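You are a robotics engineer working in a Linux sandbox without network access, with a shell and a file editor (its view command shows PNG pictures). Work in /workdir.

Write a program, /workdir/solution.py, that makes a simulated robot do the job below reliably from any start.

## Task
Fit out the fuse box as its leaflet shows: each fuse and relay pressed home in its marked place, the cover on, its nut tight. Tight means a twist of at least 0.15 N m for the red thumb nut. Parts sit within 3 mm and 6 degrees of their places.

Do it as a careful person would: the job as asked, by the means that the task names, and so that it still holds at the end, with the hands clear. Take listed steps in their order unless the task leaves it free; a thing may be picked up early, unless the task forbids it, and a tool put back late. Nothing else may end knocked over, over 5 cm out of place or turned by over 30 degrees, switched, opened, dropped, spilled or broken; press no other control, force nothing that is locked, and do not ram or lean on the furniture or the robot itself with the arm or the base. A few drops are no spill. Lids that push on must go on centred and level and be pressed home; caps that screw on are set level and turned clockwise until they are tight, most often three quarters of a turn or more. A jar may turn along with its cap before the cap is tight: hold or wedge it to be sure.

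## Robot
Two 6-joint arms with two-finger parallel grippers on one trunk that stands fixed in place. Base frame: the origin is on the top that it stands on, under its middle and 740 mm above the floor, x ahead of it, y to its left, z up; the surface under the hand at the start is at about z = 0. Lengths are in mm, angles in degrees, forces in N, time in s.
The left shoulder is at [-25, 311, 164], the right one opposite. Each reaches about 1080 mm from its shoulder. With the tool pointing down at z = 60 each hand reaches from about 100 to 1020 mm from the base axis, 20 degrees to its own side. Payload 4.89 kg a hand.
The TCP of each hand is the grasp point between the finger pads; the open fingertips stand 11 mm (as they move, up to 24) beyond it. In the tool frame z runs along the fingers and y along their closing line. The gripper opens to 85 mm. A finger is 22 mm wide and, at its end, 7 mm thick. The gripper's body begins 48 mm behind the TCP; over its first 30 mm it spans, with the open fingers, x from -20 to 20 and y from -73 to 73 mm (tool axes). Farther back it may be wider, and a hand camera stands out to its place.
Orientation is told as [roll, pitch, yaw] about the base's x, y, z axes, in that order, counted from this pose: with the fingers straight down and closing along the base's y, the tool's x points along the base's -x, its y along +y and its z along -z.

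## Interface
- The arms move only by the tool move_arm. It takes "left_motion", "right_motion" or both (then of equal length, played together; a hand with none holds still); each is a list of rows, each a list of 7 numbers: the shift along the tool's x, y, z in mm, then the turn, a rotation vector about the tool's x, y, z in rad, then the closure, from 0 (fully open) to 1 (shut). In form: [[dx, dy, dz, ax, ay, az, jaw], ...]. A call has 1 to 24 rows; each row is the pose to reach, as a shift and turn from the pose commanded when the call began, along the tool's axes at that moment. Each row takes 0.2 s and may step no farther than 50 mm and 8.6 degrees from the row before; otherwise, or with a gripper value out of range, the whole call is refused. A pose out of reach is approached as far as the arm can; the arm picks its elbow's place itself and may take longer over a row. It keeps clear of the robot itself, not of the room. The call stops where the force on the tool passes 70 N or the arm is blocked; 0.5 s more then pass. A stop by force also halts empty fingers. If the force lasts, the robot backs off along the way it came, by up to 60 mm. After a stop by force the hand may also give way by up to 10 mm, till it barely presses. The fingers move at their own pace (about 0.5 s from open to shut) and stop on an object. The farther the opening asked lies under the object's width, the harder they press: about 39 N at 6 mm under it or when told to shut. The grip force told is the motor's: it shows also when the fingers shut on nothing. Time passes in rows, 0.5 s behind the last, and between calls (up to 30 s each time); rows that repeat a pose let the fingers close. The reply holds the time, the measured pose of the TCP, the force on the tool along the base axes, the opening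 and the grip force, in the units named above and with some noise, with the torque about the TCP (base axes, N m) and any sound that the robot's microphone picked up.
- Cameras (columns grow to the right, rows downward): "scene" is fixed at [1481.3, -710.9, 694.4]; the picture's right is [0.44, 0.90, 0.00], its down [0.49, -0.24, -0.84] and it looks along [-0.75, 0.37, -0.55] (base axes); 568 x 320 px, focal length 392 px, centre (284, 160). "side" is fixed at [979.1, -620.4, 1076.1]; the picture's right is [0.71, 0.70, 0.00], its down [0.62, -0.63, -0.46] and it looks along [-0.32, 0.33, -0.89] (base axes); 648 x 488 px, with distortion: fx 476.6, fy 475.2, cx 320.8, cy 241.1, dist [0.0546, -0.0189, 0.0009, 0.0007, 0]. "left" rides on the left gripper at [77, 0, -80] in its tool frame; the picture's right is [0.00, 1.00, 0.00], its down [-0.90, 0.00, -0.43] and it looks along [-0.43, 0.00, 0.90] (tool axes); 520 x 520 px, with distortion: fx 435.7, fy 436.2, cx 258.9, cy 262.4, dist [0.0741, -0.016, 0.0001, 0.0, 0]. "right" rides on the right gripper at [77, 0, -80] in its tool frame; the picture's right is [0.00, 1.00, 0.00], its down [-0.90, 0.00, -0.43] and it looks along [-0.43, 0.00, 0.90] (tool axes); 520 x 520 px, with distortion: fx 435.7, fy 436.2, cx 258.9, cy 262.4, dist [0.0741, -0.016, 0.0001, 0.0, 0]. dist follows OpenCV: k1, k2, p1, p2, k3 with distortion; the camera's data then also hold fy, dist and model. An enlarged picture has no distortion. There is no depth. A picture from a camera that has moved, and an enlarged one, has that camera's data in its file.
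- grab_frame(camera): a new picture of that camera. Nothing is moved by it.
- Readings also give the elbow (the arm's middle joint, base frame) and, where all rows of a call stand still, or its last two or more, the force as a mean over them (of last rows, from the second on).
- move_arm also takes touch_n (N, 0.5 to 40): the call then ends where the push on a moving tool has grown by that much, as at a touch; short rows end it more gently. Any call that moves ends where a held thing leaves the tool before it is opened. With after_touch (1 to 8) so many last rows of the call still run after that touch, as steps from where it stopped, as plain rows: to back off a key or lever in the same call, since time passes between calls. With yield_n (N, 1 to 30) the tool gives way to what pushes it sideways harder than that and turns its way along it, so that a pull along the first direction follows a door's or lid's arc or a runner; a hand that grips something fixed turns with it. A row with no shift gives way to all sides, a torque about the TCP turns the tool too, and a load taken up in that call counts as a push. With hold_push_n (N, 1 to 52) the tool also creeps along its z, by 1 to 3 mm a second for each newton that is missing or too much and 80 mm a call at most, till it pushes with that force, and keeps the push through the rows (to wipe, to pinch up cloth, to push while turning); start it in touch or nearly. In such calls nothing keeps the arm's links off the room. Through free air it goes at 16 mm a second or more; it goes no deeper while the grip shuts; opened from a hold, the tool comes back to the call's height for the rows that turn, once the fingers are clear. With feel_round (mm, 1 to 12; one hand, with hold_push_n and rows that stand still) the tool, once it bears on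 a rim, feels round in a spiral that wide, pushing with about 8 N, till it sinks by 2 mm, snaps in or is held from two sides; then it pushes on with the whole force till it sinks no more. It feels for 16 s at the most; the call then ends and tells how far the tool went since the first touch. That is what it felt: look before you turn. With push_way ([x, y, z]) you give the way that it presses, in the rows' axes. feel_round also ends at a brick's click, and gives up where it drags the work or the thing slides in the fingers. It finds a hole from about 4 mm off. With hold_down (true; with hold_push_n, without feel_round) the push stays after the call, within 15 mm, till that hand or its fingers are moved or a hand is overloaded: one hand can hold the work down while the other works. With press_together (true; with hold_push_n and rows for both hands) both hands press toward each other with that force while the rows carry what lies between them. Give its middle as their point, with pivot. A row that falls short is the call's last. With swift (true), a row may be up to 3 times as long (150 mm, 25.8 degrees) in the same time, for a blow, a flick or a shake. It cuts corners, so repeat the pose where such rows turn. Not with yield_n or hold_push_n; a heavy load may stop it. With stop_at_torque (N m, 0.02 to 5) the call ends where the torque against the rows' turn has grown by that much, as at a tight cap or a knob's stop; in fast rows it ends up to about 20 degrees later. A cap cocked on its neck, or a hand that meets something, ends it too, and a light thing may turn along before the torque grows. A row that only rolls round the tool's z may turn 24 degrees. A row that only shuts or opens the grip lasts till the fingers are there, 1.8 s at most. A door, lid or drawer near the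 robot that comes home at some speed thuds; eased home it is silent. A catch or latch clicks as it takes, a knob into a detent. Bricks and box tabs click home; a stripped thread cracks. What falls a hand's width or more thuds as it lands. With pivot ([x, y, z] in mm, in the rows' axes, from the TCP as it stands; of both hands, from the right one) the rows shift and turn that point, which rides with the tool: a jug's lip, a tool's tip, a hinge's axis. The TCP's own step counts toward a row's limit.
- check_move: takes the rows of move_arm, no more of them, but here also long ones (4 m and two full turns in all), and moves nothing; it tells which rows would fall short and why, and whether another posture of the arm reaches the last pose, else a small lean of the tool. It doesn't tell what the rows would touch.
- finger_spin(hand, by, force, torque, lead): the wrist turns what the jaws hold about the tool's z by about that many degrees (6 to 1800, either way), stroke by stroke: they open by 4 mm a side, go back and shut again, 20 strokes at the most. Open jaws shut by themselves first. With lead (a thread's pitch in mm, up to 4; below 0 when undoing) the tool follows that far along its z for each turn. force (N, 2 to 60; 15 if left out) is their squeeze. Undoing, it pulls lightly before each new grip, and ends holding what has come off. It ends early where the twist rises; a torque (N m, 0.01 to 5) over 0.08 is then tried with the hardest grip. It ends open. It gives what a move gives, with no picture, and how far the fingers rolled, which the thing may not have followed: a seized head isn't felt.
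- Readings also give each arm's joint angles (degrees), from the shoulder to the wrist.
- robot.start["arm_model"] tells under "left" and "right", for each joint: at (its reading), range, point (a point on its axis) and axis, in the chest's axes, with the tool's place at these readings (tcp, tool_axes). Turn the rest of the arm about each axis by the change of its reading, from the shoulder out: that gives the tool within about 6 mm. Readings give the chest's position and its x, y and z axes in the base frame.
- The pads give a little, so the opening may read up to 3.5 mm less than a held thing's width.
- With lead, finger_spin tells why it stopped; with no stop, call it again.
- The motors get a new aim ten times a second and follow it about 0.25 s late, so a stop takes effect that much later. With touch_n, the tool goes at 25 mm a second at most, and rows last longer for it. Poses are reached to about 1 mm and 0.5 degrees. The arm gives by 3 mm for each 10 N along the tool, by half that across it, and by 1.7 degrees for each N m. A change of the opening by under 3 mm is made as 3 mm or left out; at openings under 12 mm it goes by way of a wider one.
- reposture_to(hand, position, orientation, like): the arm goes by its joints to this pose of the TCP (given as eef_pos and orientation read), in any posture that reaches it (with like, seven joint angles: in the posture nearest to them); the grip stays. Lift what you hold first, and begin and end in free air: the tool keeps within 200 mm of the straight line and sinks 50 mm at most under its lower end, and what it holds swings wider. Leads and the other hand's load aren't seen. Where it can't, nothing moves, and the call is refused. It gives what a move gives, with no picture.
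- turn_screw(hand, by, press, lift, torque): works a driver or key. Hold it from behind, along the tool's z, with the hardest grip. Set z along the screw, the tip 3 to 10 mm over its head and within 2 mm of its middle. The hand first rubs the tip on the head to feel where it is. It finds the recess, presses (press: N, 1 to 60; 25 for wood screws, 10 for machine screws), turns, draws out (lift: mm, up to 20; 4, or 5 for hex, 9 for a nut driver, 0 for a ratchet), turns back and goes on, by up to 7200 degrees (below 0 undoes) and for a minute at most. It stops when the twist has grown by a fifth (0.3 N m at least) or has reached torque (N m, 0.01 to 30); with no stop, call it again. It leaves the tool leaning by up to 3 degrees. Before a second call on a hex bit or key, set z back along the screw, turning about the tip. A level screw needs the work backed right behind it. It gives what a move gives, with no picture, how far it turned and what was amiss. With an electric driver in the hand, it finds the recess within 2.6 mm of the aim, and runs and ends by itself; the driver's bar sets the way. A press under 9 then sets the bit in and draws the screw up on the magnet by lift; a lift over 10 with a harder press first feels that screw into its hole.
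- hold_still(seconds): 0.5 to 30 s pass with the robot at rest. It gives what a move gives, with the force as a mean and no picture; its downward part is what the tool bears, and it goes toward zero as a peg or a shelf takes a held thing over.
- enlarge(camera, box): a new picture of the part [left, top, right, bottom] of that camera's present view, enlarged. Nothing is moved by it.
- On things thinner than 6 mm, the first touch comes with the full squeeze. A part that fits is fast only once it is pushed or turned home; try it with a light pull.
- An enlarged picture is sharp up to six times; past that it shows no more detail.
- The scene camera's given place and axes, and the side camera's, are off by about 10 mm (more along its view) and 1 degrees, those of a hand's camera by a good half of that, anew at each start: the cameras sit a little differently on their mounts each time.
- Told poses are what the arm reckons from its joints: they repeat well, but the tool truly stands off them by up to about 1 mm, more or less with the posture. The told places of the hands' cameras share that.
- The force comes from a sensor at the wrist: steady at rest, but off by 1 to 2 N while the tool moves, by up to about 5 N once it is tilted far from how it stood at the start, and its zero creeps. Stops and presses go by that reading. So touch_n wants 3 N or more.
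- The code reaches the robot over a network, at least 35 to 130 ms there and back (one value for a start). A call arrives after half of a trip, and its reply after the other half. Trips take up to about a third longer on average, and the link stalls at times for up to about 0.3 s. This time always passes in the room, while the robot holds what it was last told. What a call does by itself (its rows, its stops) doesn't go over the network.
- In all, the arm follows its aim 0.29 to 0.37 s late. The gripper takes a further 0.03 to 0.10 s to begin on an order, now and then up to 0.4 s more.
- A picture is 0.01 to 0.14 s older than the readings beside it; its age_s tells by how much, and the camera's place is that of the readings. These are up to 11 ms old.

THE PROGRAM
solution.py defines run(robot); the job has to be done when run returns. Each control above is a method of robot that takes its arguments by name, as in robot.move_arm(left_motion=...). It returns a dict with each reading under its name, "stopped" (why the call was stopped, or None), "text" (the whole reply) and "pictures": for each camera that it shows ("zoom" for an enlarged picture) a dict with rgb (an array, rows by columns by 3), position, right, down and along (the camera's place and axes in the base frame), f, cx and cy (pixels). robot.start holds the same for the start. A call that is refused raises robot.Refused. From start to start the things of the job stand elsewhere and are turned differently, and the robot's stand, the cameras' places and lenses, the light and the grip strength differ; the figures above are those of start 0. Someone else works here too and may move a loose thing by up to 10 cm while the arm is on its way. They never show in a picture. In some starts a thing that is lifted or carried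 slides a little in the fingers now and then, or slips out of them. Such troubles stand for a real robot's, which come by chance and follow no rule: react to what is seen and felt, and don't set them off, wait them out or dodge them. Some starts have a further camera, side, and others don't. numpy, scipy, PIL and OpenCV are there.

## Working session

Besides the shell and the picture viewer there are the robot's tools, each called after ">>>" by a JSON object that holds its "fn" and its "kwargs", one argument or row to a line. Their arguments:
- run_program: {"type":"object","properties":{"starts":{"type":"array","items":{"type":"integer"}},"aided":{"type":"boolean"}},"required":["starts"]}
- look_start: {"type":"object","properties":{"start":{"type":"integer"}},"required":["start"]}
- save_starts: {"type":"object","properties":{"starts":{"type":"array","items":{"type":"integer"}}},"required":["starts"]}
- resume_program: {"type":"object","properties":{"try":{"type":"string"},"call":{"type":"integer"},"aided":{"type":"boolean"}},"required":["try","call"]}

Start 0 reads:
t: 0.0
left_eef_pos: [388.4, -7.2, 347.9]
left_orientation: [0.0, 0.0, 0.0]
left_wrist_force: [0.0, 0.0, 0.0]
left_moment: [0.0, 0.0, 0.0]
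left_finger_gap: 85.3
left_finger_force: 0.1
left_joint angles: [38.0, 4.0, 0.0, 85.7, 89.7, 90.0, 38.0]
left_elbow: [79.0, 395.8, 588.0]
right_eef_pos: [418.4, -439.7, 266.0]
right_orientation: [0.0, 0.1, 0.0]
right_wrist_force: [0.0, 0.0, 0.0]
right_moment: [0.0, 0.0, 0.0]
right_finger_gap: 85.3
right_finger_force: 0.1
right_joint angles: [-25.0, -21.4, 0.0, 118.9, 97.5, 90.1, -25.0]
right_elbow: [-76.9, -348.0, 560.0]
chest position: [0.1, -0.0, 163.9]
chest axes: [[1.0, 0.0, 0.0], [0.0, 1.0, 0.0], [0.0, 0.0, 1.0]]
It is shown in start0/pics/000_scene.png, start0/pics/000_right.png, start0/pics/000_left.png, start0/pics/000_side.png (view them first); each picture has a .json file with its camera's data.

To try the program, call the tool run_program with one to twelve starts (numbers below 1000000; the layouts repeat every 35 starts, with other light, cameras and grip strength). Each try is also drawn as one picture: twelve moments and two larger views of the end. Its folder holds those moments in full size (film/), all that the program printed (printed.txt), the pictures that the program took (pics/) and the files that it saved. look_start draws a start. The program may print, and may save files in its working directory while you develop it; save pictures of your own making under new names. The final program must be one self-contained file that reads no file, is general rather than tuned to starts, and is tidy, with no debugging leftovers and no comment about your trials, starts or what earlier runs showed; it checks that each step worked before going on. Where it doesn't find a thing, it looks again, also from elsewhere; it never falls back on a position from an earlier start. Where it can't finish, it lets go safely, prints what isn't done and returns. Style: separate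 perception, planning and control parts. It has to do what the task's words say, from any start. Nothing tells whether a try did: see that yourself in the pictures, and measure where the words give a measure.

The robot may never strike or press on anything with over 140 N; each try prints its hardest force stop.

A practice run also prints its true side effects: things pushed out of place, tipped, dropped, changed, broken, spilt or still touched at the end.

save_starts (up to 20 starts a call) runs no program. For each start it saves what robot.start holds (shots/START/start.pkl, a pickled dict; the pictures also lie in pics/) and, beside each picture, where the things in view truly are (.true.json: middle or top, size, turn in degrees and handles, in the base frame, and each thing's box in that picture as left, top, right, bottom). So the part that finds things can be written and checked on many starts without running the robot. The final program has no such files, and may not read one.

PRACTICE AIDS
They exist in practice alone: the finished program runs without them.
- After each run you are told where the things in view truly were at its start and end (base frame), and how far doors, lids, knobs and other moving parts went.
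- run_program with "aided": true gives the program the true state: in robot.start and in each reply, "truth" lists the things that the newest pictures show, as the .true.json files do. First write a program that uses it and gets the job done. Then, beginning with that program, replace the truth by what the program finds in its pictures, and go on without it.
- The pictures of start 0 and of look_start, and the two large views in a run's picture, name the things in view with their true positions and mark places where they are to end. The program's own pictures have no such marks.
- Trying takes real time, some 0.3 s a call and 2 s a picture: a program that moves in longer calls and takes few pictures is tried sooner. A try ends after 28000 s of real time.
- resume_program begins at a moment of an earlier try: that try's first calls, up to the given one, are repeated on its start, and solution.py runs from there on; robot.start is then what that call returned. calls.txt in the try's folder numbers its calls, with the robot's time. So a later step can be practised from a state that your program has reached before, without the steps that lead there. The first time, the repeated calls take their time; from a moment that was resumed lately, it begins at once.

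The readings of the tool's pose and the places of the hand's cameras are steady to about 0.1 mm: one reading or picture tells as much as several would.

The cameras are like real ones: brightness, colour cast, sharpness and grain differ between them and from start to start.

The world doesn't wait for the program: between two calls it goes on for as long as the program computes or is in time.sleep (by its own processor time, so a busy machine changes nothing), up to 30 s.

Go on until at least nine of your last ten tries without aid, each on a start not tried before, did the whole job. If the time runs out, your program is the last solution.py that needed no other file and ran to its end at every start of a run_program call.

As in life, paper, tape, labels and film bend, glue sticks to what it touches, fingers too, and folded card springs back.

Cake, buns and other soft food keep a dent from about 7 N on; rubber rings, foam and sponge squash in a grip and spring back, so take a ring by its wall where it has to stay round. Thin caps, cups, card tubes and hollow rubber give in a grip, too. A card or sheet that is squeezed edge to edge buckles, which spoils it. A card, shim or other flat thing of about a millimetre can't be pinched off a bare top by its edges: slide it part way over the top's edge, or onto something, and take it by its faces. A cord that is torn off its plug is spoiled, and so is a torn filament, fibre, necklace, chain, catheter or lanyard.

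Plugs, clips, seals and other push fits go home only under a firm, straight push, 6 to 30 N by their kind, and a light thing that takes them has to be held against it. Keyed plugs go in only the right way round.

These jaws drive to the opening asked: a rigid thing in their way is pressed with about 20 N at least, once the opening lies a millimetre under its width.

```bash
cd /workdir; ls -laR . | head -50; cat start0/pics/*.json; python3 -V; nproc; free -g; pip list 2>/dev/null
```

```text
.:
total 16
drwxr-xr-x  4 agent agent 4096 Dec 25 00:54 .
drwxr-xr-x 22 root  root  4096 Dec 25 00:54 ..
drwxr-xr-x  2 agent agent 4096 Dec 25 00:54 pics
drwxr-xr-x  3 agent agent 4096 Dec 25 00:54 start0

./pics:
total 8
drwxr-xr-x 2 agent agent 4096 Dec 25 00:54 .
drwxr-xr-x 4 agent agent 4096 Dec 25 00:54 ..

./start0:
total 12
drwxr-xr-x 3 agent agent 4096 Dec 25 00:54 .
drwxr-xr-x 4 agent agent 4096 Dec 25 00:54 ..
drwxr-xr-x 2 agent agent 4096 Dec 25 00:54 pics

./start0/pics:
total 1668
drwxr-xr-x 2 agent agent   4096 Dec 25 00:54 .
drwxr-xr-x 3 agent agent   4096 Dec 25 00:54 ..
-rw-r--r-- 1 agent agent    265 Jan  1  1970 000_left.json
-rw-r--r-- 1 agent agent 345241 Jan  1  1970 000_left.png
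-rw-r--r-- 1 agent agent    267 Jan  1  1970 000_right.json
-rw-r--r-- 1 agent agent 345948 Jan  1  1970 000_right.png
-rw-r--r-- 1 agent agent    193 Jan  1  1970 000_scene.json
-rw-r--r-- 1 agent agent 371565 Jan  1  1970 000_scene.png
-rw-r--r-- 1 agent agent    274 Jan  1  1970 000_side.json
-rw-r--r-- 1 agent agent 613970 Jan  1  1970 000_side.png
{"position": [310.8, -7.0, 428.1], "right": [0.0001, 1.0, 0.0003], "down": [0.9028, -0.0002, 0.4302], "along": [0.4302, 0.0002, -0.9028], "f": 435.7, "cx": 258.9, "cy": 262.4, "fy": 436.2, "dist": [0.0741, -0.016, 0.0001, 0.0, 0], "model": "radial", "age_s": 0.049}{"position": [343.2, -440.7, 345.5], "right": [-0.0004, 1.0, 0.0002], "down": [0.9039, 0.0003, 0.4277], "along": [0.4277, 0.0004, -0.9039], "f": 435.7, "cx": 258.9, "cy": 262.4, "fy": 436.2, "dist": [0.0741, -0.016, 0.0001, 0.0, 0], "model": "radial", "age_s": 0.031}{"position": [1481.3, -710.9, 694.4], "right": [0.444, 0.896, 0.0], "down": [0.4919, -0.2437, -0.8359], "along": [-0.749, 0.3711, -0.5489], "f": 392.0, "cx": 284.0, "cy": 160.0, "age_s": 0.053}{"position": [979.1, -620.4, 1076.1], "right": [0.7135, 0.7006, 0.0], "down": [0.6213, -0.6327, -0.4622], "along": [-0.3239, 0.3298, -0.8868], "f": 476.6, "cx": 320.8, "cy": 241.1, "fy": 475.2, "dist": [0.0546, -0.0189, 0.0009, 0.0007, 0], "model": "radial", "age_s": 0.063}Python 3.13.15
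2
               total        used        free      shared  buff/cache   available
Mem:               3           0           3           0           0           3
Swap:              0           0           0
```

View /workdir/start0/pics/000_scene.png

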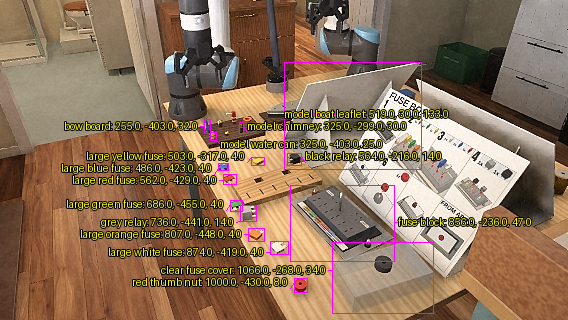

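View /workdir/start0/pics/000_right.png

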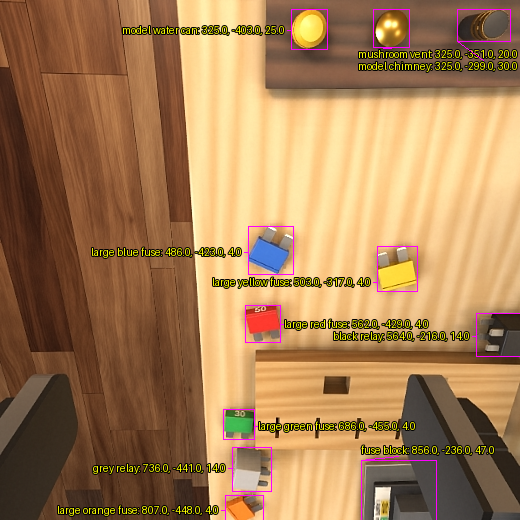

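View /workdir/start0/pics/000_left.png

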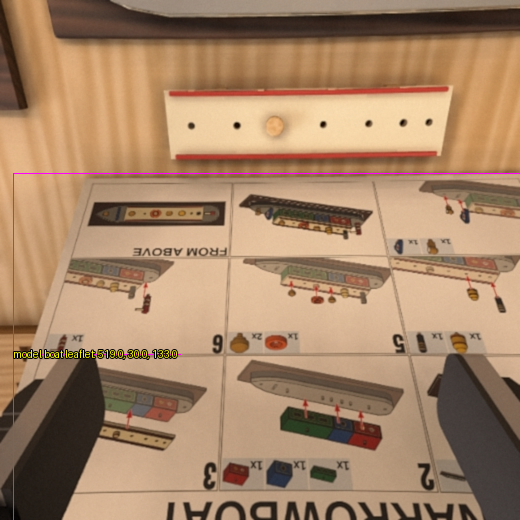

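View /workdir/start0/pics/000_side.png

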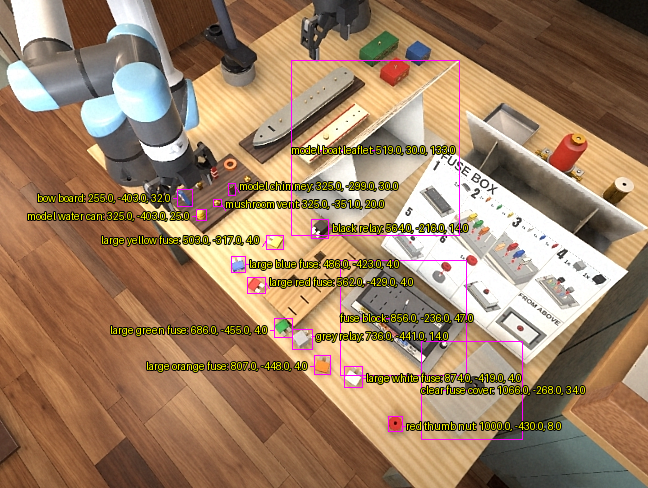

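>>> {"fn": "save_starts", "kwargs": {
  "starts": [0,1,2,3,4,5,6,7,8,9,10,11,12,13,14,15,16,17,18,19]
}}

```text
shots/0: start.pkl, pics/000_scene.true.json, pics/000_right.true.json, pics/000_left.true.json, pics/000_side.true.json
shots/1: start.pkl, pics/000_scene.true.json, pics/000_right.true.json, pics/000_left.true.json, pics/000_side.true.json
shots/2: start.pkl, pics/000_scene.true.json, pics/000_right.true.json, pics/000_left.true.json, pics/000_side.true.json
shots/3: start.pkl, pics/000_scene.true.json, pics/000_right.true.json, pics/000_left.true.json, pics/000_side.true.json
shots/4: start.pkl, pics/000_scene.true.json, pics/000_right.true.json, pics/000_left.true.json, pics/000_side.true.json
shots/5: start.pkl, pics/000_scene.true.json, pics/000_right.true.json, pics/000_left.true.json, pics/000_side.true.json
shots/6: start.pkl, pics/000_scene.true.json, pics/000_right.true.json, pics/000_left.true.json, pics/000_side.true.json
shots/7: start.pkl, pics/000_scene.true.json, pics/000_right.true.json, pics/000_left.true.json, pics/000_side.true.json
shots/8: start.pkl, pics/000_scene.true.json, pics/000_right.true.json, pics/000_left.true.json, pics/000_side.true.json
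shots/9: start.pkl, pics/000_scene.true.json, pics/000_right.true.json, pics/000_left.true.json, pics/000_side.true.json
shots/10: start.pkl, pics/000_scene.true.json, pics/000_right.true.json, pics/000_left.true.json, pics/000_side.true.json
shots/11: start.pkl, pics/000_scene.true.json, pics/000_right.true.json, pics/000_left.true.json, pics/000_side.true.json
shots/12: start.pkl, pics/000_scene.true.json, pics/000_right.true.json, pics/000_left.true.json, pics/000_side.true.json
shots/13: start.pkl, pics/000_scene.true.json, pics/000_right.true.json, pics/000_left.true.json, pics/000_side.true.json
shots/14: start.pkl, pics/000_scene.true.json, pics/000_right.true.json, pics/000_left.true.json, pics/000_side.true.json
shots/15: start.pkl, pics/000_scene.true.json, pics/000_right.true.json, pics/000_left.true.json, pics/000_side.true.json
shots/16: start.pkl, pics/000_scene.true.json, pics/000_right.true.json, pics/000_left.true.json, pics/000_side.true.json
shots/17: start.pkl, pics/000_scene.true.json, pics/000_right.true.json, pics/000_left.true.json, pics/000_side.true.json
shots/18: start.pkl, pics/000_scene.true.json, pics/000_right.true.json, pics/000_left.true.json, pics/000_side.true.json
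shots/19: start.pkl, pics/000_scene.true.json, pics/000_right.true.json, pics/000_left.true.json, pics/000_side.true.json
```

>>> {"fn": "save_starts", "kwargs": {
  "starts": [20,21,22,23,24,25,26,27,28,29,30,31,32,33,34]
}}

```text
shots/20: start.pkl, pics/000_scene.true.json, pics/000_right.true.json, pics/000_left.true.json, pics/000_side.true.json
shots/21: start.pkl, pics/000_scene.true.json, pics/000_right.true.json, pics/000_left.true.json, pics/000_side.true.json
shots/22: start.pkl, pics/000_scene.true.json, pics/000_right.true.json, pics/000_left.true.json, pics/000_side.true.json
shots/23: start.pkl, pics/000_scene.true.json, pics/000_right.true.json, pics/000_left.true.json, pics/000_side.true.json
shots/24: start.pkl, pics/000_scene.true.json, pics/000_right.true.json, pics/000_left.true.json, pics/000_side.true.json
shots/25: start.pkl, pics/000_scene.true.json, pics/000_right.true.json, pics/000_left.true.json, pics/000_side.true.json
shots/26: start.pkl, pics/000_scene.true.json, pics/000_right.true.json, pics/000_left.true.json, pics/000_side.true.json
shots/27: start.pkl, pics/000_scene.true.json, pics/000_right.true.json, pics/000_left.true.json, pics/000_side.true.json
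shots/28: start.pkl, pics/000_scene.true.json, pics/000_right.true.json, pics/000_left.true.json, pics/000_side.true.json
shots/29: start.pkl, pics/000_scene.true.json, pics/000_right.true.json, pics/000_left.true.json, pics/000_side.true.json
shots/30: start.pkl, pics/000_scene.true.json, pics/000_right.true.json, pics/000_left.true.json, pics/000_side.true.json
shots/31: start.pkl, pics/000_scene.true.json, pics/000_right.true.json, pics/000_left.true.json, pics/000_side.true.json
shots/32: start.pkl, pics/000_scene.true.json, pics/000_right.true.json, pics/000_left.true.json, pics/000_side.true.json
shots/33: start.pkl, pics/000_scene.true.json, pics/000_right.true.json, pics/000_left.true.json, pics/000_side.true.json
shots/34: start.pkl, pics/000_scene.true.json, pics/000_right.true.json, pics/000_left.true.json, pics/000_side.true.json
```

```bash
cd /workdir; ls -R shots/0; cat shots/0/pics/000_side.true.json; echo; python3 -c "
import pickle
d=pickle.load(open('shots/0/start.pkl','rb'))
for k,v in d.items():
    if k=='pictures':
        for c,p in v.items(): print(c,{kk:(vv if kk!='rgb' else vv.shape) for kk,vv in p.items()})
    else: print(k,repr(v))
"
```

```text
shots/0:
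pics
start.pkl

shots/0/pics:
000_left.json
000_left.png
000_left.true.json
000_right.json
000_right.png
000_right.true.json
000_scene.json
000_scene.png
000_scene.true.json
000_side.json
000_side.png
000_side.true.json
{"time_s": 0.0, "things": [{"name": "fuse block", "centre": [856.0, -236.0, 47.0], "size": [250.0, 150.0, 93.0], "yaw": 4.0, "tilt": 0, "foot_top_z": [0.0, 93.0], "box": [340, 260, 466, 375]}, {"name": "clear fuse cover", "centre": [1066.0, -268.0, 34.0], "size": [184.0, 96.0, 67.0], "yaw": 83.0, "tilt": 0, "foot_top_z": [0.0, 67.0], "box": [421, 341, 522, 439]}, {"name": "large yellow fuse", "centre": [503.0, -317.0, 4.0], "size": [10.0, 29.0, 34.0], "yaw": -162.0, "tilt": 88, "foot_top_z": [-1.0, 10.0], "box": [266, 235, 283, 249]}, {"name": "large green fuse", "centre": [686.0, -455.0, 4.0], "size": [10.0, 29.0, 34.0], "yaw": -6.0, "tilt": 88, "foot_top_z": [-1.0, 10.0], "box": [274, 318, 292, 337]}, {"name": "large orange fuse", "centre": [807.0, -448.0, 4.0], "size": [10.0, 29.0, 34.0], "yaw": 119.0, "tilt": 88, "foot_top_z": [-1.0, 10.0], "box": [314, 355, 330, 374]}, {"name": "large red fuse", "centre": [562.0, -429.0, 4.0], "size": [10.0, 29.0, 34.0], "yaw": 11.0, "tilt": 88, "foot_top_z": [-1.0, 10.0], "box": [247, 277, 265, 293]}, {"name": "large blue fuse", "centre": [486.0, -423.0, 4.0], "size": [10.0, 29.0, 34.0], "yaw": 154.0, "tilt": 88, "foot_top_z": [-1.0, 10.0], "box": [231, 256, 245, 272]}, {"name": "large white fuse", "centre": [874.0, -419.0, 4.0], "size": [10.0, 29.0, 34.0], "yaw": 102.0, "tilt": 88, "foot_top_z": [-1.0, 10.0], "box": [344, 366, 362, 387]}, {"name": "black relay", "centre": [564.0, -216.0, 14.0], "size": [28.0, 28.0, 37.0], "yaw": -90.0, "tilt": 90, "foot_top_z": [0.0, 28.0], "box": [311, 219, 328, 238]}, {"name": "grey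 relay", "centre": [736.0, -441.0, 14.0], "size": [28.0, 28.0, 37.0], "yaw": 80.0, "tilt": 90, "foot_top_z": [0.0, 28.0], "box": [292, 329, 312, 349]}, {"name": "red thumb nut", "centre": [1000.0, -430.0, 8.0], "size": [28.0, 28.0, 15.0], "yaw": 145.0, "tilt": 0, "foot_top_z": [0.0, 15.0], "box": [388, 416, 402, 431]}, {"name": "model water can", "centre": [325.0, -403.0, 25.0], "size": [21.0, 21.0, 34.0], "yaw": -90.0, "tilt": 0, "foot_top_z": [9.0, 42.0], "box": [196, 209, 206, 220]}, {"name": "mushroom vent", "centre": [325.0, -351.0, 20.0], "size": [20.0, 20.0, 23.0], "yaw": -90.0, "tilt": 0, "foot_top_z": [9.0, 32.0], "box": [213, 199, 221, 206]}, {"name": "model chimney", "centre": [325.0, -299.0, 30.0], "size": [14.0, 14.0, 44.0], "yaw": -90.0, "tilt": 0, "foot_top_z": [9.0, 52.0], "box": [228, 183, 235, 195]}, {"name": "bow board", "centre": [255.0, -403.0, 32.0], "size": [8.0, 52.0, 49.0], "yaw": -90.0, "tilt": 0, "foot_top_z": [7.0, 56.0], "box": [177, 189, 192, 206]}, {"name": "model boat leaflet", "centre": [519.0, 30.0, 133.0], "size": [420.0, 193.0, 265.0], "yaw": -90.0, "tilt": 0, "foot_top_z": [0.0, 265.0], "box": [291, 60, 459, 235]}]}
stopped None
text 't: 0.0\nleft_eef_pos: [388.4, -7.2, 347.9]\nleft_orientation: [0.0, 0.0, 0.0]\nleft_wrist_force: [0.0, 0.0, 0.0]\nleft_moment: [0.0, 0.0, 0.0]\nleft_finger_gap: 85.3\nleft_finger_force: 0.1\nleft_joint angles: [38.0, 4.0, 0.0, 85.7, 89.7, 90.0, 38.0]\nleft_elbow: [79.0, 395.8, 588.0]\nright_eef_pos: [418.4, -439.7, 266.0]\nright_orientation: [0.0, 0.1, 0.0]\nright_wrist_force: [0.0, 0.0, 0.0]\nright_moment: [0.0, 0.0, 0.0]\nright_finger_gap: 85.3\nright_finger_force: 0.1\nright_joint angles: [-25.0, -21.4, 0.0, 118.9, 97.5, 90.1, -25.0]\nright_elbow: [-76.9, -348.0, 560.0]\nchest position: [0.1, -0.0, 163.9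]\nchest axes: [[1.0, 0.0, 0.0], [0.0, 1.0, 0.0], [0.0, 0.0, 1.0]]'
t 0.0
left_eef_pos [388.4, -7.2, 347.9]
left_orientation [0.0, 0.0, 0.0]
left_wrist_force [0.0, 0.0, 0.0]
left_moment [0.0, 0.0, 0.0]
left_finger_gap 85.3
left_finger_force 0.1
left_joint angles [38.0, 4.0, 0.0, 85.7, 89.7, 90.0, 38.0]
left_elbow [79.0, 395.8, 588.0]
right_eef_pos [418.4, -439.7, 266.0]
right_orientation [0.0, 0.1, 0.0]
right_wrist_force [0.0, 0.0, 0.0]
right_moment [0.0, 0.0, 0.0]
right_finger_gap 85.3
right_finger_force 0.1
right_joint angles [-25.0, -21.4, 0.0, 118.9, 97.5, 90.1, -25.0]
right_elbow [-76.9, -348.0, 560.0]
chest position [0.1, -0.0, 163.9]
chest axes [[1.0, 0.0, 0.0], [0.0, 1.0, 0.0], [0.0, 0.0, 1.0]]
scene {'position': array([1481.3, -710.9,  694.4]), 'right': array([0.444, 0.896, 0.   ]), 'down': array([ 0.4919, -0.2437, -0.8359]), 'along': array([-0.749 ,  0.3711, -0.5489]), 'f': 392.0, 'cx': 284.0, 'cy': 160.0, 'age_s': 0.053, 'rgb': (320, 568, 3)}
right {'position': array([ 343.2, -440.7,  345.5]), 'right': array([-4.e-04,  1.e+00,  2.e-04]), 'down': array([9.039e-01, 3.000e-04, 4.277e-01]), 'along': array([ 4.277e-01,  4.000e-04, -9.039e-01]), 'f': 435.7, 'cx': 258.9, 'cy': 262.4, 'fy': 436.2, 'dist': array([ 0.0741, -0.016 ,  0.0001,  0.    ,  0.    ]), 'model': 'radial', 'age_s': 0.031, 'rgb': (520, 520, 3)}
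left {'position': array([310.8,  -7. , 428.1]), 'right': array([1.e-04, 1.e+00, 3.e-04]), 'down': array([ 9.028e-01, -2.000e-04,  4.302e-01]), 'along': array([ 4.302e-01,  2.000e-04, -9.028e-01]), 'f': 435.7, 'cx': 258.9, 'cy': 262.4, 'fy': 436.2, 'dist': array([ 0.0741, -0.016 ,  0.0001,  0.    ,  0.    ]), 'model': 'radial', 'age_s': 0.049, 'rgb': (520, 520, 3)}
side {'position': array([ 979.1, -620.4, 1076.1]), 'right': array([0.7135, 0.7006, 0.    ]), 'down': array([ 0.6213, -0.6327, -0.4622]), 'along': array([-0.3239,  0.3298, -0.8868]), 'f': 476.6, 'cx': 320.8, 'cy': 241.1, 'fy': 475.2, 'dist': array([ 0.0546, -0.0189,  0.0009,  0.0007,  0.    ]), 'model': 'radial', 'age_s': 0.063, 'rgb': (488, 648, 3)}
arm_model {'left': {'at': [38.04, 4.01, 0.0, 85.69, 89.71, 89.99, 38.04], 'range': [[-170.0, 170.0], [-95.0, 112.0], [0.0, 0.0], [2.0, 164.0], [-66.0, 273.0], [-170.0, 170.0], [-175.0, 175.0]], 'point': [[60.0, 420.0, 0.0], [-25.0, 311.3, 0.0], [-25.0, 311.3, 0.0], [79.1, 396.2, 424.0], [387.8, 154.6, 426.1], [309.5, 54.6, 426.1], [388.3, -7.1, 326.1]], 'axis': [[0.0, 0.0, -1.0], [0.6163, 0.7875, 0.0], [0.0, 0.0, 0.0], [0.6163, 0.7875, 0.0], [-0.6163, -0.7875, 0.0], [0.7875, -0.6163, 0.0002], [-0.0001, 0.0002, 1.0]], 'slides': [False, False, False, False, False, False, False], 'tcp': [388.3, -7.1, 184.0], 'tool_axes': [[-1.0, 0.0001, -0.0001], [0.0001, 1.0, -0.0002], [0.0001, -0.0002, -1.0]]}, 'right': {'at': [-24.99, -21.35, 0.0, 118.93, 97.45, 90.08, -25.01], 'range': [[-170.0, 170.0], [-95.0, 112.0], [0.0, 0.0], [2.0, 164.0], [-66.0, 273.0], [-170.0, 170.0], [-175.0, 175.0]], 'point': [[60.0, -420.0, 0.0], [118.3, -294.9, 0.0], [118.3, -294.9, 0.0], [-77.3, -348.3, 395.9], [274.9, -512.4, 344.2], [328.5, -397.3, 344.2], [418.9, -439.6, 243.9]], 'axis': [[0.0, 0.0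, 1.0], [0.4225, 0.9064, 0.0], [0.0, 0.0, 0.0], [0.4225, 0.9064, 0.0], [-0.4225, -0.9064, 0.0], [-0.9064, 0.4225, 0.0022], [-0.0026, -0.0003, -1.0]], 'slides': [False, False, False, False, False, False, False], 'tcp': [418.5, -439.6, 101.9], 'tool_axes': [[-1.0, -0.0003, 0.0026], [-0.0003, 1.0, -0.0003], [-0.0026, -0.0003, -1.0]]}}
```

```bash
cd /workdir; mkdir -p v; cat > survey.py <<'E'
import json,glob,pickle
for s in range(35):
    th={}
    cams=[]
    for f in sorted(glob.glob(f'shots/{s}/pics/*.true.json')):
        cams.append(f.split('_')[-1].split('.')[0])
        for t in json.load(open(f))['things']: th[t['name']]=t
    d=pickle.load(open(f'shots/{s}/start.pkl','rb'))
    print('==',s,list(d['pictures']),d['left_eef_pos'],d['right_eef_pos'],d['right_orientation'],d['chest position'])
    for n,t in th.items(): print('   ',n,t['centre'],t['size'],t['yaw'],t['tilt'])
E
python3 survey.py > survey.txt; head -120 survey.txt; grep == survey.txt
```

```text
== 0 ['scene', 'right', 'left', 'side'] [388.4, -7.2, 347.9] [418.4, -439.7, 266.0] [0.0, 0.1, 0.0] [0.1, -0.0, 163.9]
    fuse block [856.0, -236.0, 47.0] [250.0, 150.0, 93.0] 4.0 0
    clear fuse cover [1066.0, -268.0, 34.0] [184.0, 96.0, 67.0] 83.0 0
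    large yellow fuse [503.0, -317.0, 4.0] [10.0, 29.0, 34.0] -162.0 88
    large green fuse [686.0, -455.0, 4.0] [10.0, 29.0, 34.0] -6.0 88
    large orange fuse [807.0, -448.0, 4.0] [10.0, 29.0, 34.0] 119.0 88
    large red fuse [562.0, -429.0, 4.0] [10.0, 29.0, 34.0] 11.0 88
    large blue fuse [486.0, -423.0, 4.0] [10.0, 29.0, 34.0] 154.0 88
    large white fuse [874.0, -419.0, 4.0] [10.0, 29.0, 34.0] 102.0 88
    black relay [564.0, -216.0, 14.0] [28.0, 28.0, 37.0] -90.0 90
    grey relay [736.0, -441.0, 14.0] [28.0, 28.0, 37.0] 80.0 90
    red thumb nut [1000.0, -430.0, 8.0] [28.0, 28.0, 15.0] 145.0 0
    model water can [325.0, -403.0, 25.0] [21.0, 21.0, 34.0] -90.0 0
    mushroom vent [325.0, -351.0, 20.0] [20.0, 20.0, 23.0] -90.0 0
    model chimney [325.0, -299.0, 30.0] [14.0, 14.0, 44.0] -90.0 0
    bow board [255.0, -403.0, 32.0] [8.0, 52.0, 49.0] -90.0 0
    model boat leaflet [519.0, 30.0, 133.0] [420.0, 193.0, 265.0] -90.0 0
== 1 ['scene', 'right', 'left', 'side'] [474.7, 5.6, 286.0] [549.0, -492.6, 319.9] [0.0, 0.0, 0.0] [0.0, -0.1, 164.1]
    fuse block [857.0, -221.0, 47.0] [250.0, 150.0, 93.0] 1.0 0
    clear fuse cover [941.0, -386.0, 34.0] [184.0, 96.0, 67.0] -168.0 0
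    large yellow fuse [538.0, -219.0, 4.0] [10.0, 29.0, 34.0] -95.0 88
    large green fuse [635.0, -491.0, 4.0] [10.0, 29.0, 34.0] -58.0 88
    large orange fuse [776.0, -439.0, 4.0] [10.0, 29.0, 34.0] 25.0 88
    large red fuse [552.0, -365.0, 4.0] [10.0, 29.0, 34.0] -101.0 88
    large blue fuse [786.0, -385.0, 4.0] [10.0, 29.0, 34.0] -65.0 88
    large white fuse [502.0, -292.0, 4.0] [10.0, 29.0, 34.0] 96.0 88
    black relay [620.0, -270.0, 26.0] [28.0, 28.0, 37.0] 0.0 0
    grey relay [541.0, -439.0, 14.0] [28.0, 28.0, 37.0] -90.0 90
    red thumb nut [1081.0, -410.0, 8.0] [28.0, 28.0, 15.0] -142.0 0
    model boat leaflet [519.0, 30.0, 133.0] [420.0, 193.0, 265.0] -90.0 0
    cabin roof [372.0, 30.0, 21.0] [245.0, 58.0, 17.0] -90.0 0
    roof rest [372.0, 30.0, 6.0] [162.0, 60.0, 12.0] -90.0 0
    model hull [255.0, 30.0, 26.0] [420.0, 100.0, 51.0] -90.0 0
    fuse stand [648.0, -315.0, 9.0] [110.0, 244.0, 18.0] 0.0 0
== 2 ['scene', 'right', 'left', 'side'] [559.2, 43.1, 316.9] [462.9, -410.8, 323.7] [-0.1, 0.0, 0.0] [-0.0, 0.0, 164.0]
    fuse block [856.0, -226.0, 47.0] [250.0, 150.0, 93.0] -4.0 0
    clear fuse cover [1077.0, -277.0, 34.0] [184.0, 96.0, 67.0] 86.0 0
    large yellow fuse [743.0, -350.0, 4.0] [10.0, 29.0, 34.0] -159.0 88
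    large green fuse [546.0, -361.0, 4.0] [10.0, 29.0, 34.0] 39.0 88
    large orange fuse [811.0, -334.0, 4.0] [10.0, 29.0, 34.0] 99.0 88
    large red fuse [567.0, -423.0, 4.0] [10.0, 29.0, 34.0] -83.0 88
    large blue fuse [735.0, -445.0, 4.0] [10.0, 29.0, 34.0] 72.0 88
    large white fuse [505.0, -284.0, 4.0] [10.0, 29.0, 34.0] 88.0 88
    black relay [799.0, -406.0, 14.0] [28.0, 28.0, 37.0] -177.0 90
    grey relay [883.0, -382.0, 14.0] [28.0, 28.0, 37.0] 68.0 90
    red thumb nut [871.0, -454.0, 8.0] [28.0, 28.0, 15.0] 152.0 0
    model boat leaflet [519.0, 30.0, 133.0] [420.0, 193.0, 265.0] -90.0 0
    model water can [325.0, -403.0, 25.0] [21.0, 21.0, 34.0] -90.0 0
    mushroom vent [325.0, -351.0, 20.0] [20.0, 20.0, 23.0] -90.0 0
    model chimney [325.0, -299.0, 30.0] [14.0, 14.0, 44.0] -90.0 0
    cabin roof [372.0, 30.0, 21.0] [245.0, 58.0, 17.0] -90.0 0
== 3 ['scene', 'right', 'left', 'side'] [474.3, -28.1, 298.7] [420.7, -515.9, 303.2] [-0.1, 0.0, 0.1] [0.1, -0.1, 163.9]
    fuse block [860.0, -235.0, 47.0] [250.0, 150.0, 93.0] 0.0 0
    clear fuse cover [1085.0, -257.0, 34.0] [184.0, 96.0, 67.0] 88.0 0
    large yellow fuse [693.0, -456.0, 4.0] [10.0, 29.0, 34.0] 8.0 88
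    large green fuse [702.0, -157.0, 4.0] [10.0, 29.0, 34.0] -180.0 88
    large orange fuse [577.0, -471.0, 4.0] [10.0, 29.0, 34.0] -7.0 88
    large red fuse [898.0, -394.0, 4.0] [10.0, 29.0, 34.0] -81.0 88
    large blue fuse [774.0, -342.0, 4.0] [10.0, 29.0, 34.0] 74.0 88
    large white fuse [832.0, -368.0, 4.0] [10.0, 29.0, 34.0] 62.0 88
    black relay [547.0, -392.0, 14.0] [28.0, 28.0, 37.0] -121.0 90
    grey relay [767.0, -420.0, 14.0] [28.0, 28.0, 37.0] 166.0 90
    red thumb nut [967.0, -359.0, 8.0] [28.0, 28.0, 15.0] -5.0 0
    model boat leaflet [519.0, 30.0, 133.0] [420.0, 193.0, 265.0] -90.0 0
    cabin roof [372.0, 30.0, 21.0] [245.0, 58.0, 17.0] -90.0 0
    model water can [325.0, -403.0, 25.0] [21.0, 21.0, 34.0] -90.0 0
    roof rest [372.0, 30.0, 6.0] [162.0, 60.0, 12.0] -90.0 0
    mushroom vent [325.0, -351.0, 20.0] [20.0, 20.0, 23.0] -90.0 0
== 4 ['scene', 'right', 'left', 'side'] [559.9, -29.8, 323.2] [472.6, -429.0, 266.1] [-0.2, -0.1, 0.0] [-0.2, -0.0, 164.0]
    fuse block [860.0, -235.0, 47.0] [250.0, 150.0, 93.0] 0.0 0
    clear fuse cover [1087.0, -286.0, 34.0] [184.0, 96.0, 67.0] 88.0 0
    large yellow fuse [891.0, -376.0, 4.0] [10.0, 29.0, 34.0] -67.0 88
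    large green fuse [794.0, -463.0, 4.0] [10.0, 29.0, 34.0] 80.0 88
    large orange fuse [563.0, -465.0, 4.0] [10.0, 29.0, 34.0] 72.0 88
    large red fuse [734.0, -414.0, 4.0] [10.0, 29.0, 34.0] -179.0 88
    large blue fuse [772.0, -336.0, 4.0] [10.0, 29.0, 34.0] 63.0 88
    large white fuse [969.0, -434.0, 4.0] [10.0, 29.0, 34.0] -122.0 88
    black relay [543.0, -355.0, 14.0] [28.0, 28.0, 37.0] 125.0 90
    grey relay [841.0, -444.0, 14.0] [28.0, 28.0, 37.0] 90.0 90
    red thumb nut [916.0, -428.0, 8.0] [28.0, 28.0, 15.0] 90.0 0
    model boat leaflet [519.0, 30.0, 133.0] [420.0, 193.0, 265.0] -90.0 0
    model water can [325.0, -403.0, 25.0] [21.0, 21.0, 34.0] -90.0 0
    model chimney [325.0, -299.0, 30.0] [14.0, 14.0, 44.0] -90.0 0
    bow board [255.0, -403.0, 32.0] [8.0, 52.0, 49.0] -90.0 0
    model headlamp [255.0, -351.0, 25.0] [15.0, 16.0, 36.0] -90.0 0
== 5 ['scene', 'right', 'left', 'side'] [560.9, 7.2, 319.3] [431.6, -431.9, 323.0] [0.0, 0.0, 0.0] [0.1, 0.1, 164.0]
    fuse block [890.0, -302.0, 47.0] [250.0, 150.0, 93.0] -73.0 0
    clear fuse cover [1073.0, -308.0, 34.0] [184.0, 96.0, 67.0] 95.0 0
    large yellow fuse [564.0, -441.0, 4.0] [10.0, 29.0, 34.0] 114.0 88
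    large green fuse [743.0, -444.0, 4.0] [10.0, 29.0, 34.0] -166.0 88
    large orange fuse [532.0, -260.0, 4.0] [10.0, 29.0, 34.0] -52.0 88
    large red fuse [738.0, -294.0, 4.0] [10.0, 29.0, 34.0] -125.0 88
    large blue fuse [466.0, -323.0, 4.0] [10.0, 29.0, 34.0] -100.0 88
    large white fuse [751.0, -368.0, 4.0] [10.0, 29.0, 34.0] -1.0 88
    black relay [740.0, -185.0, 14.0] [28.0, 28.0, 37.0] 171.0 90
    grey relay [674.0, -462.0, 14.0] [28.0, 28.0, 37.0] 107.0 90
    red thumb nut [1101.0, -440.0, 8.0] [28.0, 28.0, 15.0] 152.0 0
    model boat leaflet [519.0, 30.0, 133.0] [420.0, 193.0, 265.0] -90.0 0
    model water can [325.0, -403.0, 25.0] [21.0, 21.0, 34.0] -90.0 0
    mushroom vent [325.0, -351.0, 20.0] [20.0, 20.0, 23.0] -90.0 0
    model chimney [325.0, -299.0, 30.0] [14.0, 14.0, 44.0] -90.0 0
    bow board [255.0, -403.0, 32.0] [8.0, 52.0, 49.0] -90.0 0
== 6 ['scene', 'right', 'left', 'side'] [556.9, 70.2, 339.8] [525.0, -496.6, 337.6] [0.0, 0.0, 0.0] [-0.1, 0.1, 164.0]
    fuse block [860.0, -235.0, 47.0] [250.0, 150.0, 93.0] 0.0 0
    clear fuse cover [1086.0, -339.0, 34.0] [184.0, 96.0, 67.0] 95.0 0
    large yellow fuse [724.0, -244.0, 9.0] [10.0, 29.0, 34.0] 172.0 91
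    large green fuse [832.0, -358.0, 4.0] [10.0, 29.0, 34.0] 68.0 88
    large orange fuse [658.0, -168.0, 4.0] [10.0, 29.0, 34.0] 150.0 88
    large red fuse [496.0, -304.0, 4.0] [10.0, 29.0, 34.0] -53.0 88
    large blue fuse [514.0, -397.0, 4.0] [10.0, 29.0, 34.0] -73.0 88
    large white fuse [737.0, -352.0, 4.0] [10.0, 29.0, 34.0] 41.0 88
    black relay [854.0, -416.0, 14.0] [28.0, 28.0, 37.0] -176.0 90
    grey relay [767.0, -434.0, 14.0] [28.0, 28.0, 37.0] -43.0 90
    red thumb nut [933.0, -386.0, 8.0] [28.0, 28.0, 15.0] 169.0 0
    model boat leaflet [519.0, 30.0, 133.0] [420.0, 193.0, 265.0] -90.0 0
    cabin roof [372.0, 30.0, 21.0] [245.0, 58.0, 17.0] -90.0 0
    model water can [325.0, -403.0, 25.0] [21.0, 21.0, 34.0] -90.0 0
    roof rest [372.0, 30.0, 6.0] [162.0, 60.0, 12.0] -90.0 0
    fuse stand [648.0, -315.0, 9.0] [110.0, 244.0, 18.0] 0.0 0
== 7 ['scene', 'right', 'left', 'side'] [473.1, -41.3, 248.5] [399.5, -465.9, 335.8] [-0.1, 0.2, 0.5] [-0.0, -0.1, 164.0]
== 0 ['scene', 'right', 'left', 'side'] [388.4, -7.2, 347.9] [418.4, -439.7, 266.0] [0.0, 0.1, 0.0] [0.1, -0.0, 163.9]
== 1 ['scene', 'right', 'left', 'side'] [474.7, 5.6, 286.0] [549.0, -492.6, 319.9] [0.0, 0.0, 0.0] [0.0, -0.1, 164.1]
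== 2 ['scene', 'right', 'left', 'side'] [559.2, 43.1, 316.9] [462.9, -410.8, 323.7] [-0.1, 0.0, 0.0] [-0.0, 0.0, 164.0]
== 3 ['scene', 'right', 'left', 'side'] [474.3, -28.1, 298.7] [420.7, -515.9, 303.2] [-0.1, 0.0, 0.1] [0.1, -0.1, 163.9]
== 4 ['scene', 'right', 'left', 'side'] [559.9, -29.8, 323.2] [472.6, -429.0, 266.1] [-0.2, -0.1, 0.0] [-0.2, -0.0, 164.0]
== 5 ['scene', 'right', 'left', 'side'] [560.9, 7.2, 319.3] [431.6, -431.9, 323.0] [0.0, 0.0, 0.0] [0.1, 0.1, 164.0]
== 6 ['scene', 'right', 'left', 'side'] [556.9, 70.2, 339.8] [525.0, -496.6, 337.6] [0.0, 0.0, 0.0] [-0.1, 0.1, 164.0]
== 7 ['scene', 'right', 'left', 'side'] [473.1, -41.3, 248.5] [399.5, -465.9, 335.8] [-0.1, 0.2, 0.5] [-0.0, -0.1, 164.0]
== 8 ['scene', 'right', 'left', 'side'] [387.3, -32.7, 341.4] [424.2, -526.6, 353.4] [-0.1, 0.1, 0.1] [0.1, 0.3, 164.1]
== 9 ['scene', 'right', 'left', 'side'] [471.1, -51.9, 287.2] [409.7, -499.1, 318.2] [0.0, 0.1, 0.0] [0.1, -0.0, 164.0]
== 10 ['scene', 'right', 'left', 'side'] [473.2, -31.9, 279.2] [553.2, -480.6, 279.5] [0.0, -0.1, 0.0] [-0.0, -0.2, 164.0]
== 11 ['scene', 'right', 'left', 'side'] [558.6, 50.9, 343.8] [440.6, -417.1, 278.0] [0.0, 0.0, -0.1] [-0.2, 0.0, 164.1]
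== 12 ['scene', 'right', 'left', 'side'] [560.5, 24.6, 340.5] [500.7, -579.8, 335.6] [0.0, -0.1, 0.0] [0.0, -0.0, 163.9]
== 13 ['scene', 'right', 'left', 'side'] [474.5, 16.0, 267.9] [498.1, -433.0, 263.2] [0.0, 0.0, 0.0] [0.1, 0.2, 164.0]
== 14 ['scene', 'right', 'left', 'side'] [474.9, -5.3, 246.1] [615.2, -505.0, 295.3] [0.0, 0.0, 0.0] [0.1, -0.0, 164.1]
== 15 ['scene', 'right', 'left', 'side'] [386.8, -37.6, 331.1] [436.6, -582.0, 350.1] [-0.1, 0.0, 0.0] [-0.2, 0.0, 164.0]
== 16 ['scene', 'right', 'left', 'side'] [385.6, -47.6, 350.1] [403.6, -560.8, 255.8] [-0.1, -0.1, 0.0] [0.1, 0.1, 164.1]
== 17 ['scene', 'right', 'left', 'side'] [559.2, 46.7, 352.7] [455.6, -507.4, 319.3] [-0.1, 0.0, 0.1] [0.0, 0.0, 164.1]
== 18 ['scene', 'right', 'left', 'side'] [474.8, -4.3, 270.4] [431.4, -513.1, 258.4] [-0.1, -0.1, 0.1] [0.0, -0.1, 163.9]
== 19 ['scene', 'right', 'left', 'side'] [561.1, -1.4, 311.0] [415.8, -449.1, 315.3] [0.0, 0.0, 0.0] [-0.0, 0.1, 164.1]
== 20 ['scene', 'right', 'left', 'side'] [474.3, -6.7, 278.5] [480.8, -475.5, 350.7] [0.0, 0.0, 0.0] [-0.0, -0.1, 164.0]
== 21 ['scene', 'right', 'left', 'side'] [474.1, 17.2, 264.1] [498.5, -426.1, 309.6] [0.0, 0.0, 0.0] [-0.0, -0.1, 164.0]
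== 22 ['scene', 'right', 'left', 'side'] [387.5, -26.3, 328.6] [584.7, -549.6, 251.9] [0.0, 0.0, 0.0] [-0.1, -0.1, 164.0]
== 23 ['scene', 'right', 'left', 'side'] [559.0, 53.8, 337.8] [570.1, -527.5, 304.5] [0.0, 0.0, 0.0] [-0.1, -0.0, 164.0]
== 24 ['scene', 'right', 'left', 'side'] [474.9, 1.0, 272.5] [512.6, -494.9, 340.1] [0.0, 0.0, 0.1] [0.0, -0.0, 164.0]
== 25 ['scene', 'right', 'left', 'side'] [474.7, -1.5, 271.3] [486.0, -544.4, 256.8] [0.0, -0.1, 0.0] [-0.1, 0.0, 164.0]
== 26 ['scene', 'right', 'left', 'side'] [385.7, -49.7, 315.6] [508.9, -533.2, 341.4] [0.0, 0.0, 0.0] [-0.1, 0.1, 163.9]
== 27 ['scene', 'right', 'left', 'side'] [474.6, 2.8, 280.8] [453.7, -420.5, 321.0] [0.0, 0.0, 0.0] [0.0, -0.0, 164.0]
== 28 ['scene', 'right', 'left', 'side'] [473.9, 18.4, 250.5] [494.1, -495.5, 347.6] [0.0, 0.0, 0.0] [0.1, -0.1, 164.2]
== 29 ['scene', 'right', 'left', 'side'] [474.3, 16.7, 291.5] [511.4, -566.3, 261.4] [0.0, -0.1, 0.0] [0.1, 0.1, 164.1]
== 30 ['scene', 'right', 'left', 'side'] [561.3, -12.9, 315.5] [480.8, -518.9, 259.4] [0.0, 0.0, 0.0] [0.1, -0.0, 164.0]
== 31 ['scene', 'right', 'left', 'side'] [559.9, -32.8, 304.0] [538.3, -476.1, 323.0] [0.0, 0.0, 0.0] [0.0, -0.1, 164.1]
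== 32 ['scene', 'right', 'left', 'side'] [471.4, -55.6, 251.7] [349.6, -499.1, 309.6] [-0.1, -0.1, 0.0] [-0.0, -0.2, 164.1]
== 33 ['scene', 'right', 'left', 'side'] [553.4, -92.0, 269.2] [408.9, -556.9, 357.1] [-0.1, -0.2, 0.0] [-0.1, -0.1, 164.1]
== 34 ['scene', 'right', 'left', 'side'] [474.0, -26.9, 254.5] [480.5, -573.2, 307.3] [0.0, 0.0, -0.1] [-0.1, -0.0, 163.9]
```

```bash
cd /workdir; cat > mont.py <<'E'
import pickle,cv2,numpy as np
for k in range(4):
    ims=[]
    for s in range(9*k,9*k+9):
        if s<35:
            d=pickle.load(open(f'shots/{s}/start.pkl','rb'))
            im=d['pictures']['scene']['rgb'].copy()
            cv2.putText(im,str(s),(5,25),0,1,(255,255,0),2)
        else: im=im*0
        ims.append(cv2.resize(im,(568,320)))
    M=np.vstack([np.hstack(ims[i*3:i*3+3]) for i in range(3)])
    cv2.imwrite(f'v/m{k}.png',M[...,::-1])
E
python3 mont.py
```

```text
(no output)
```

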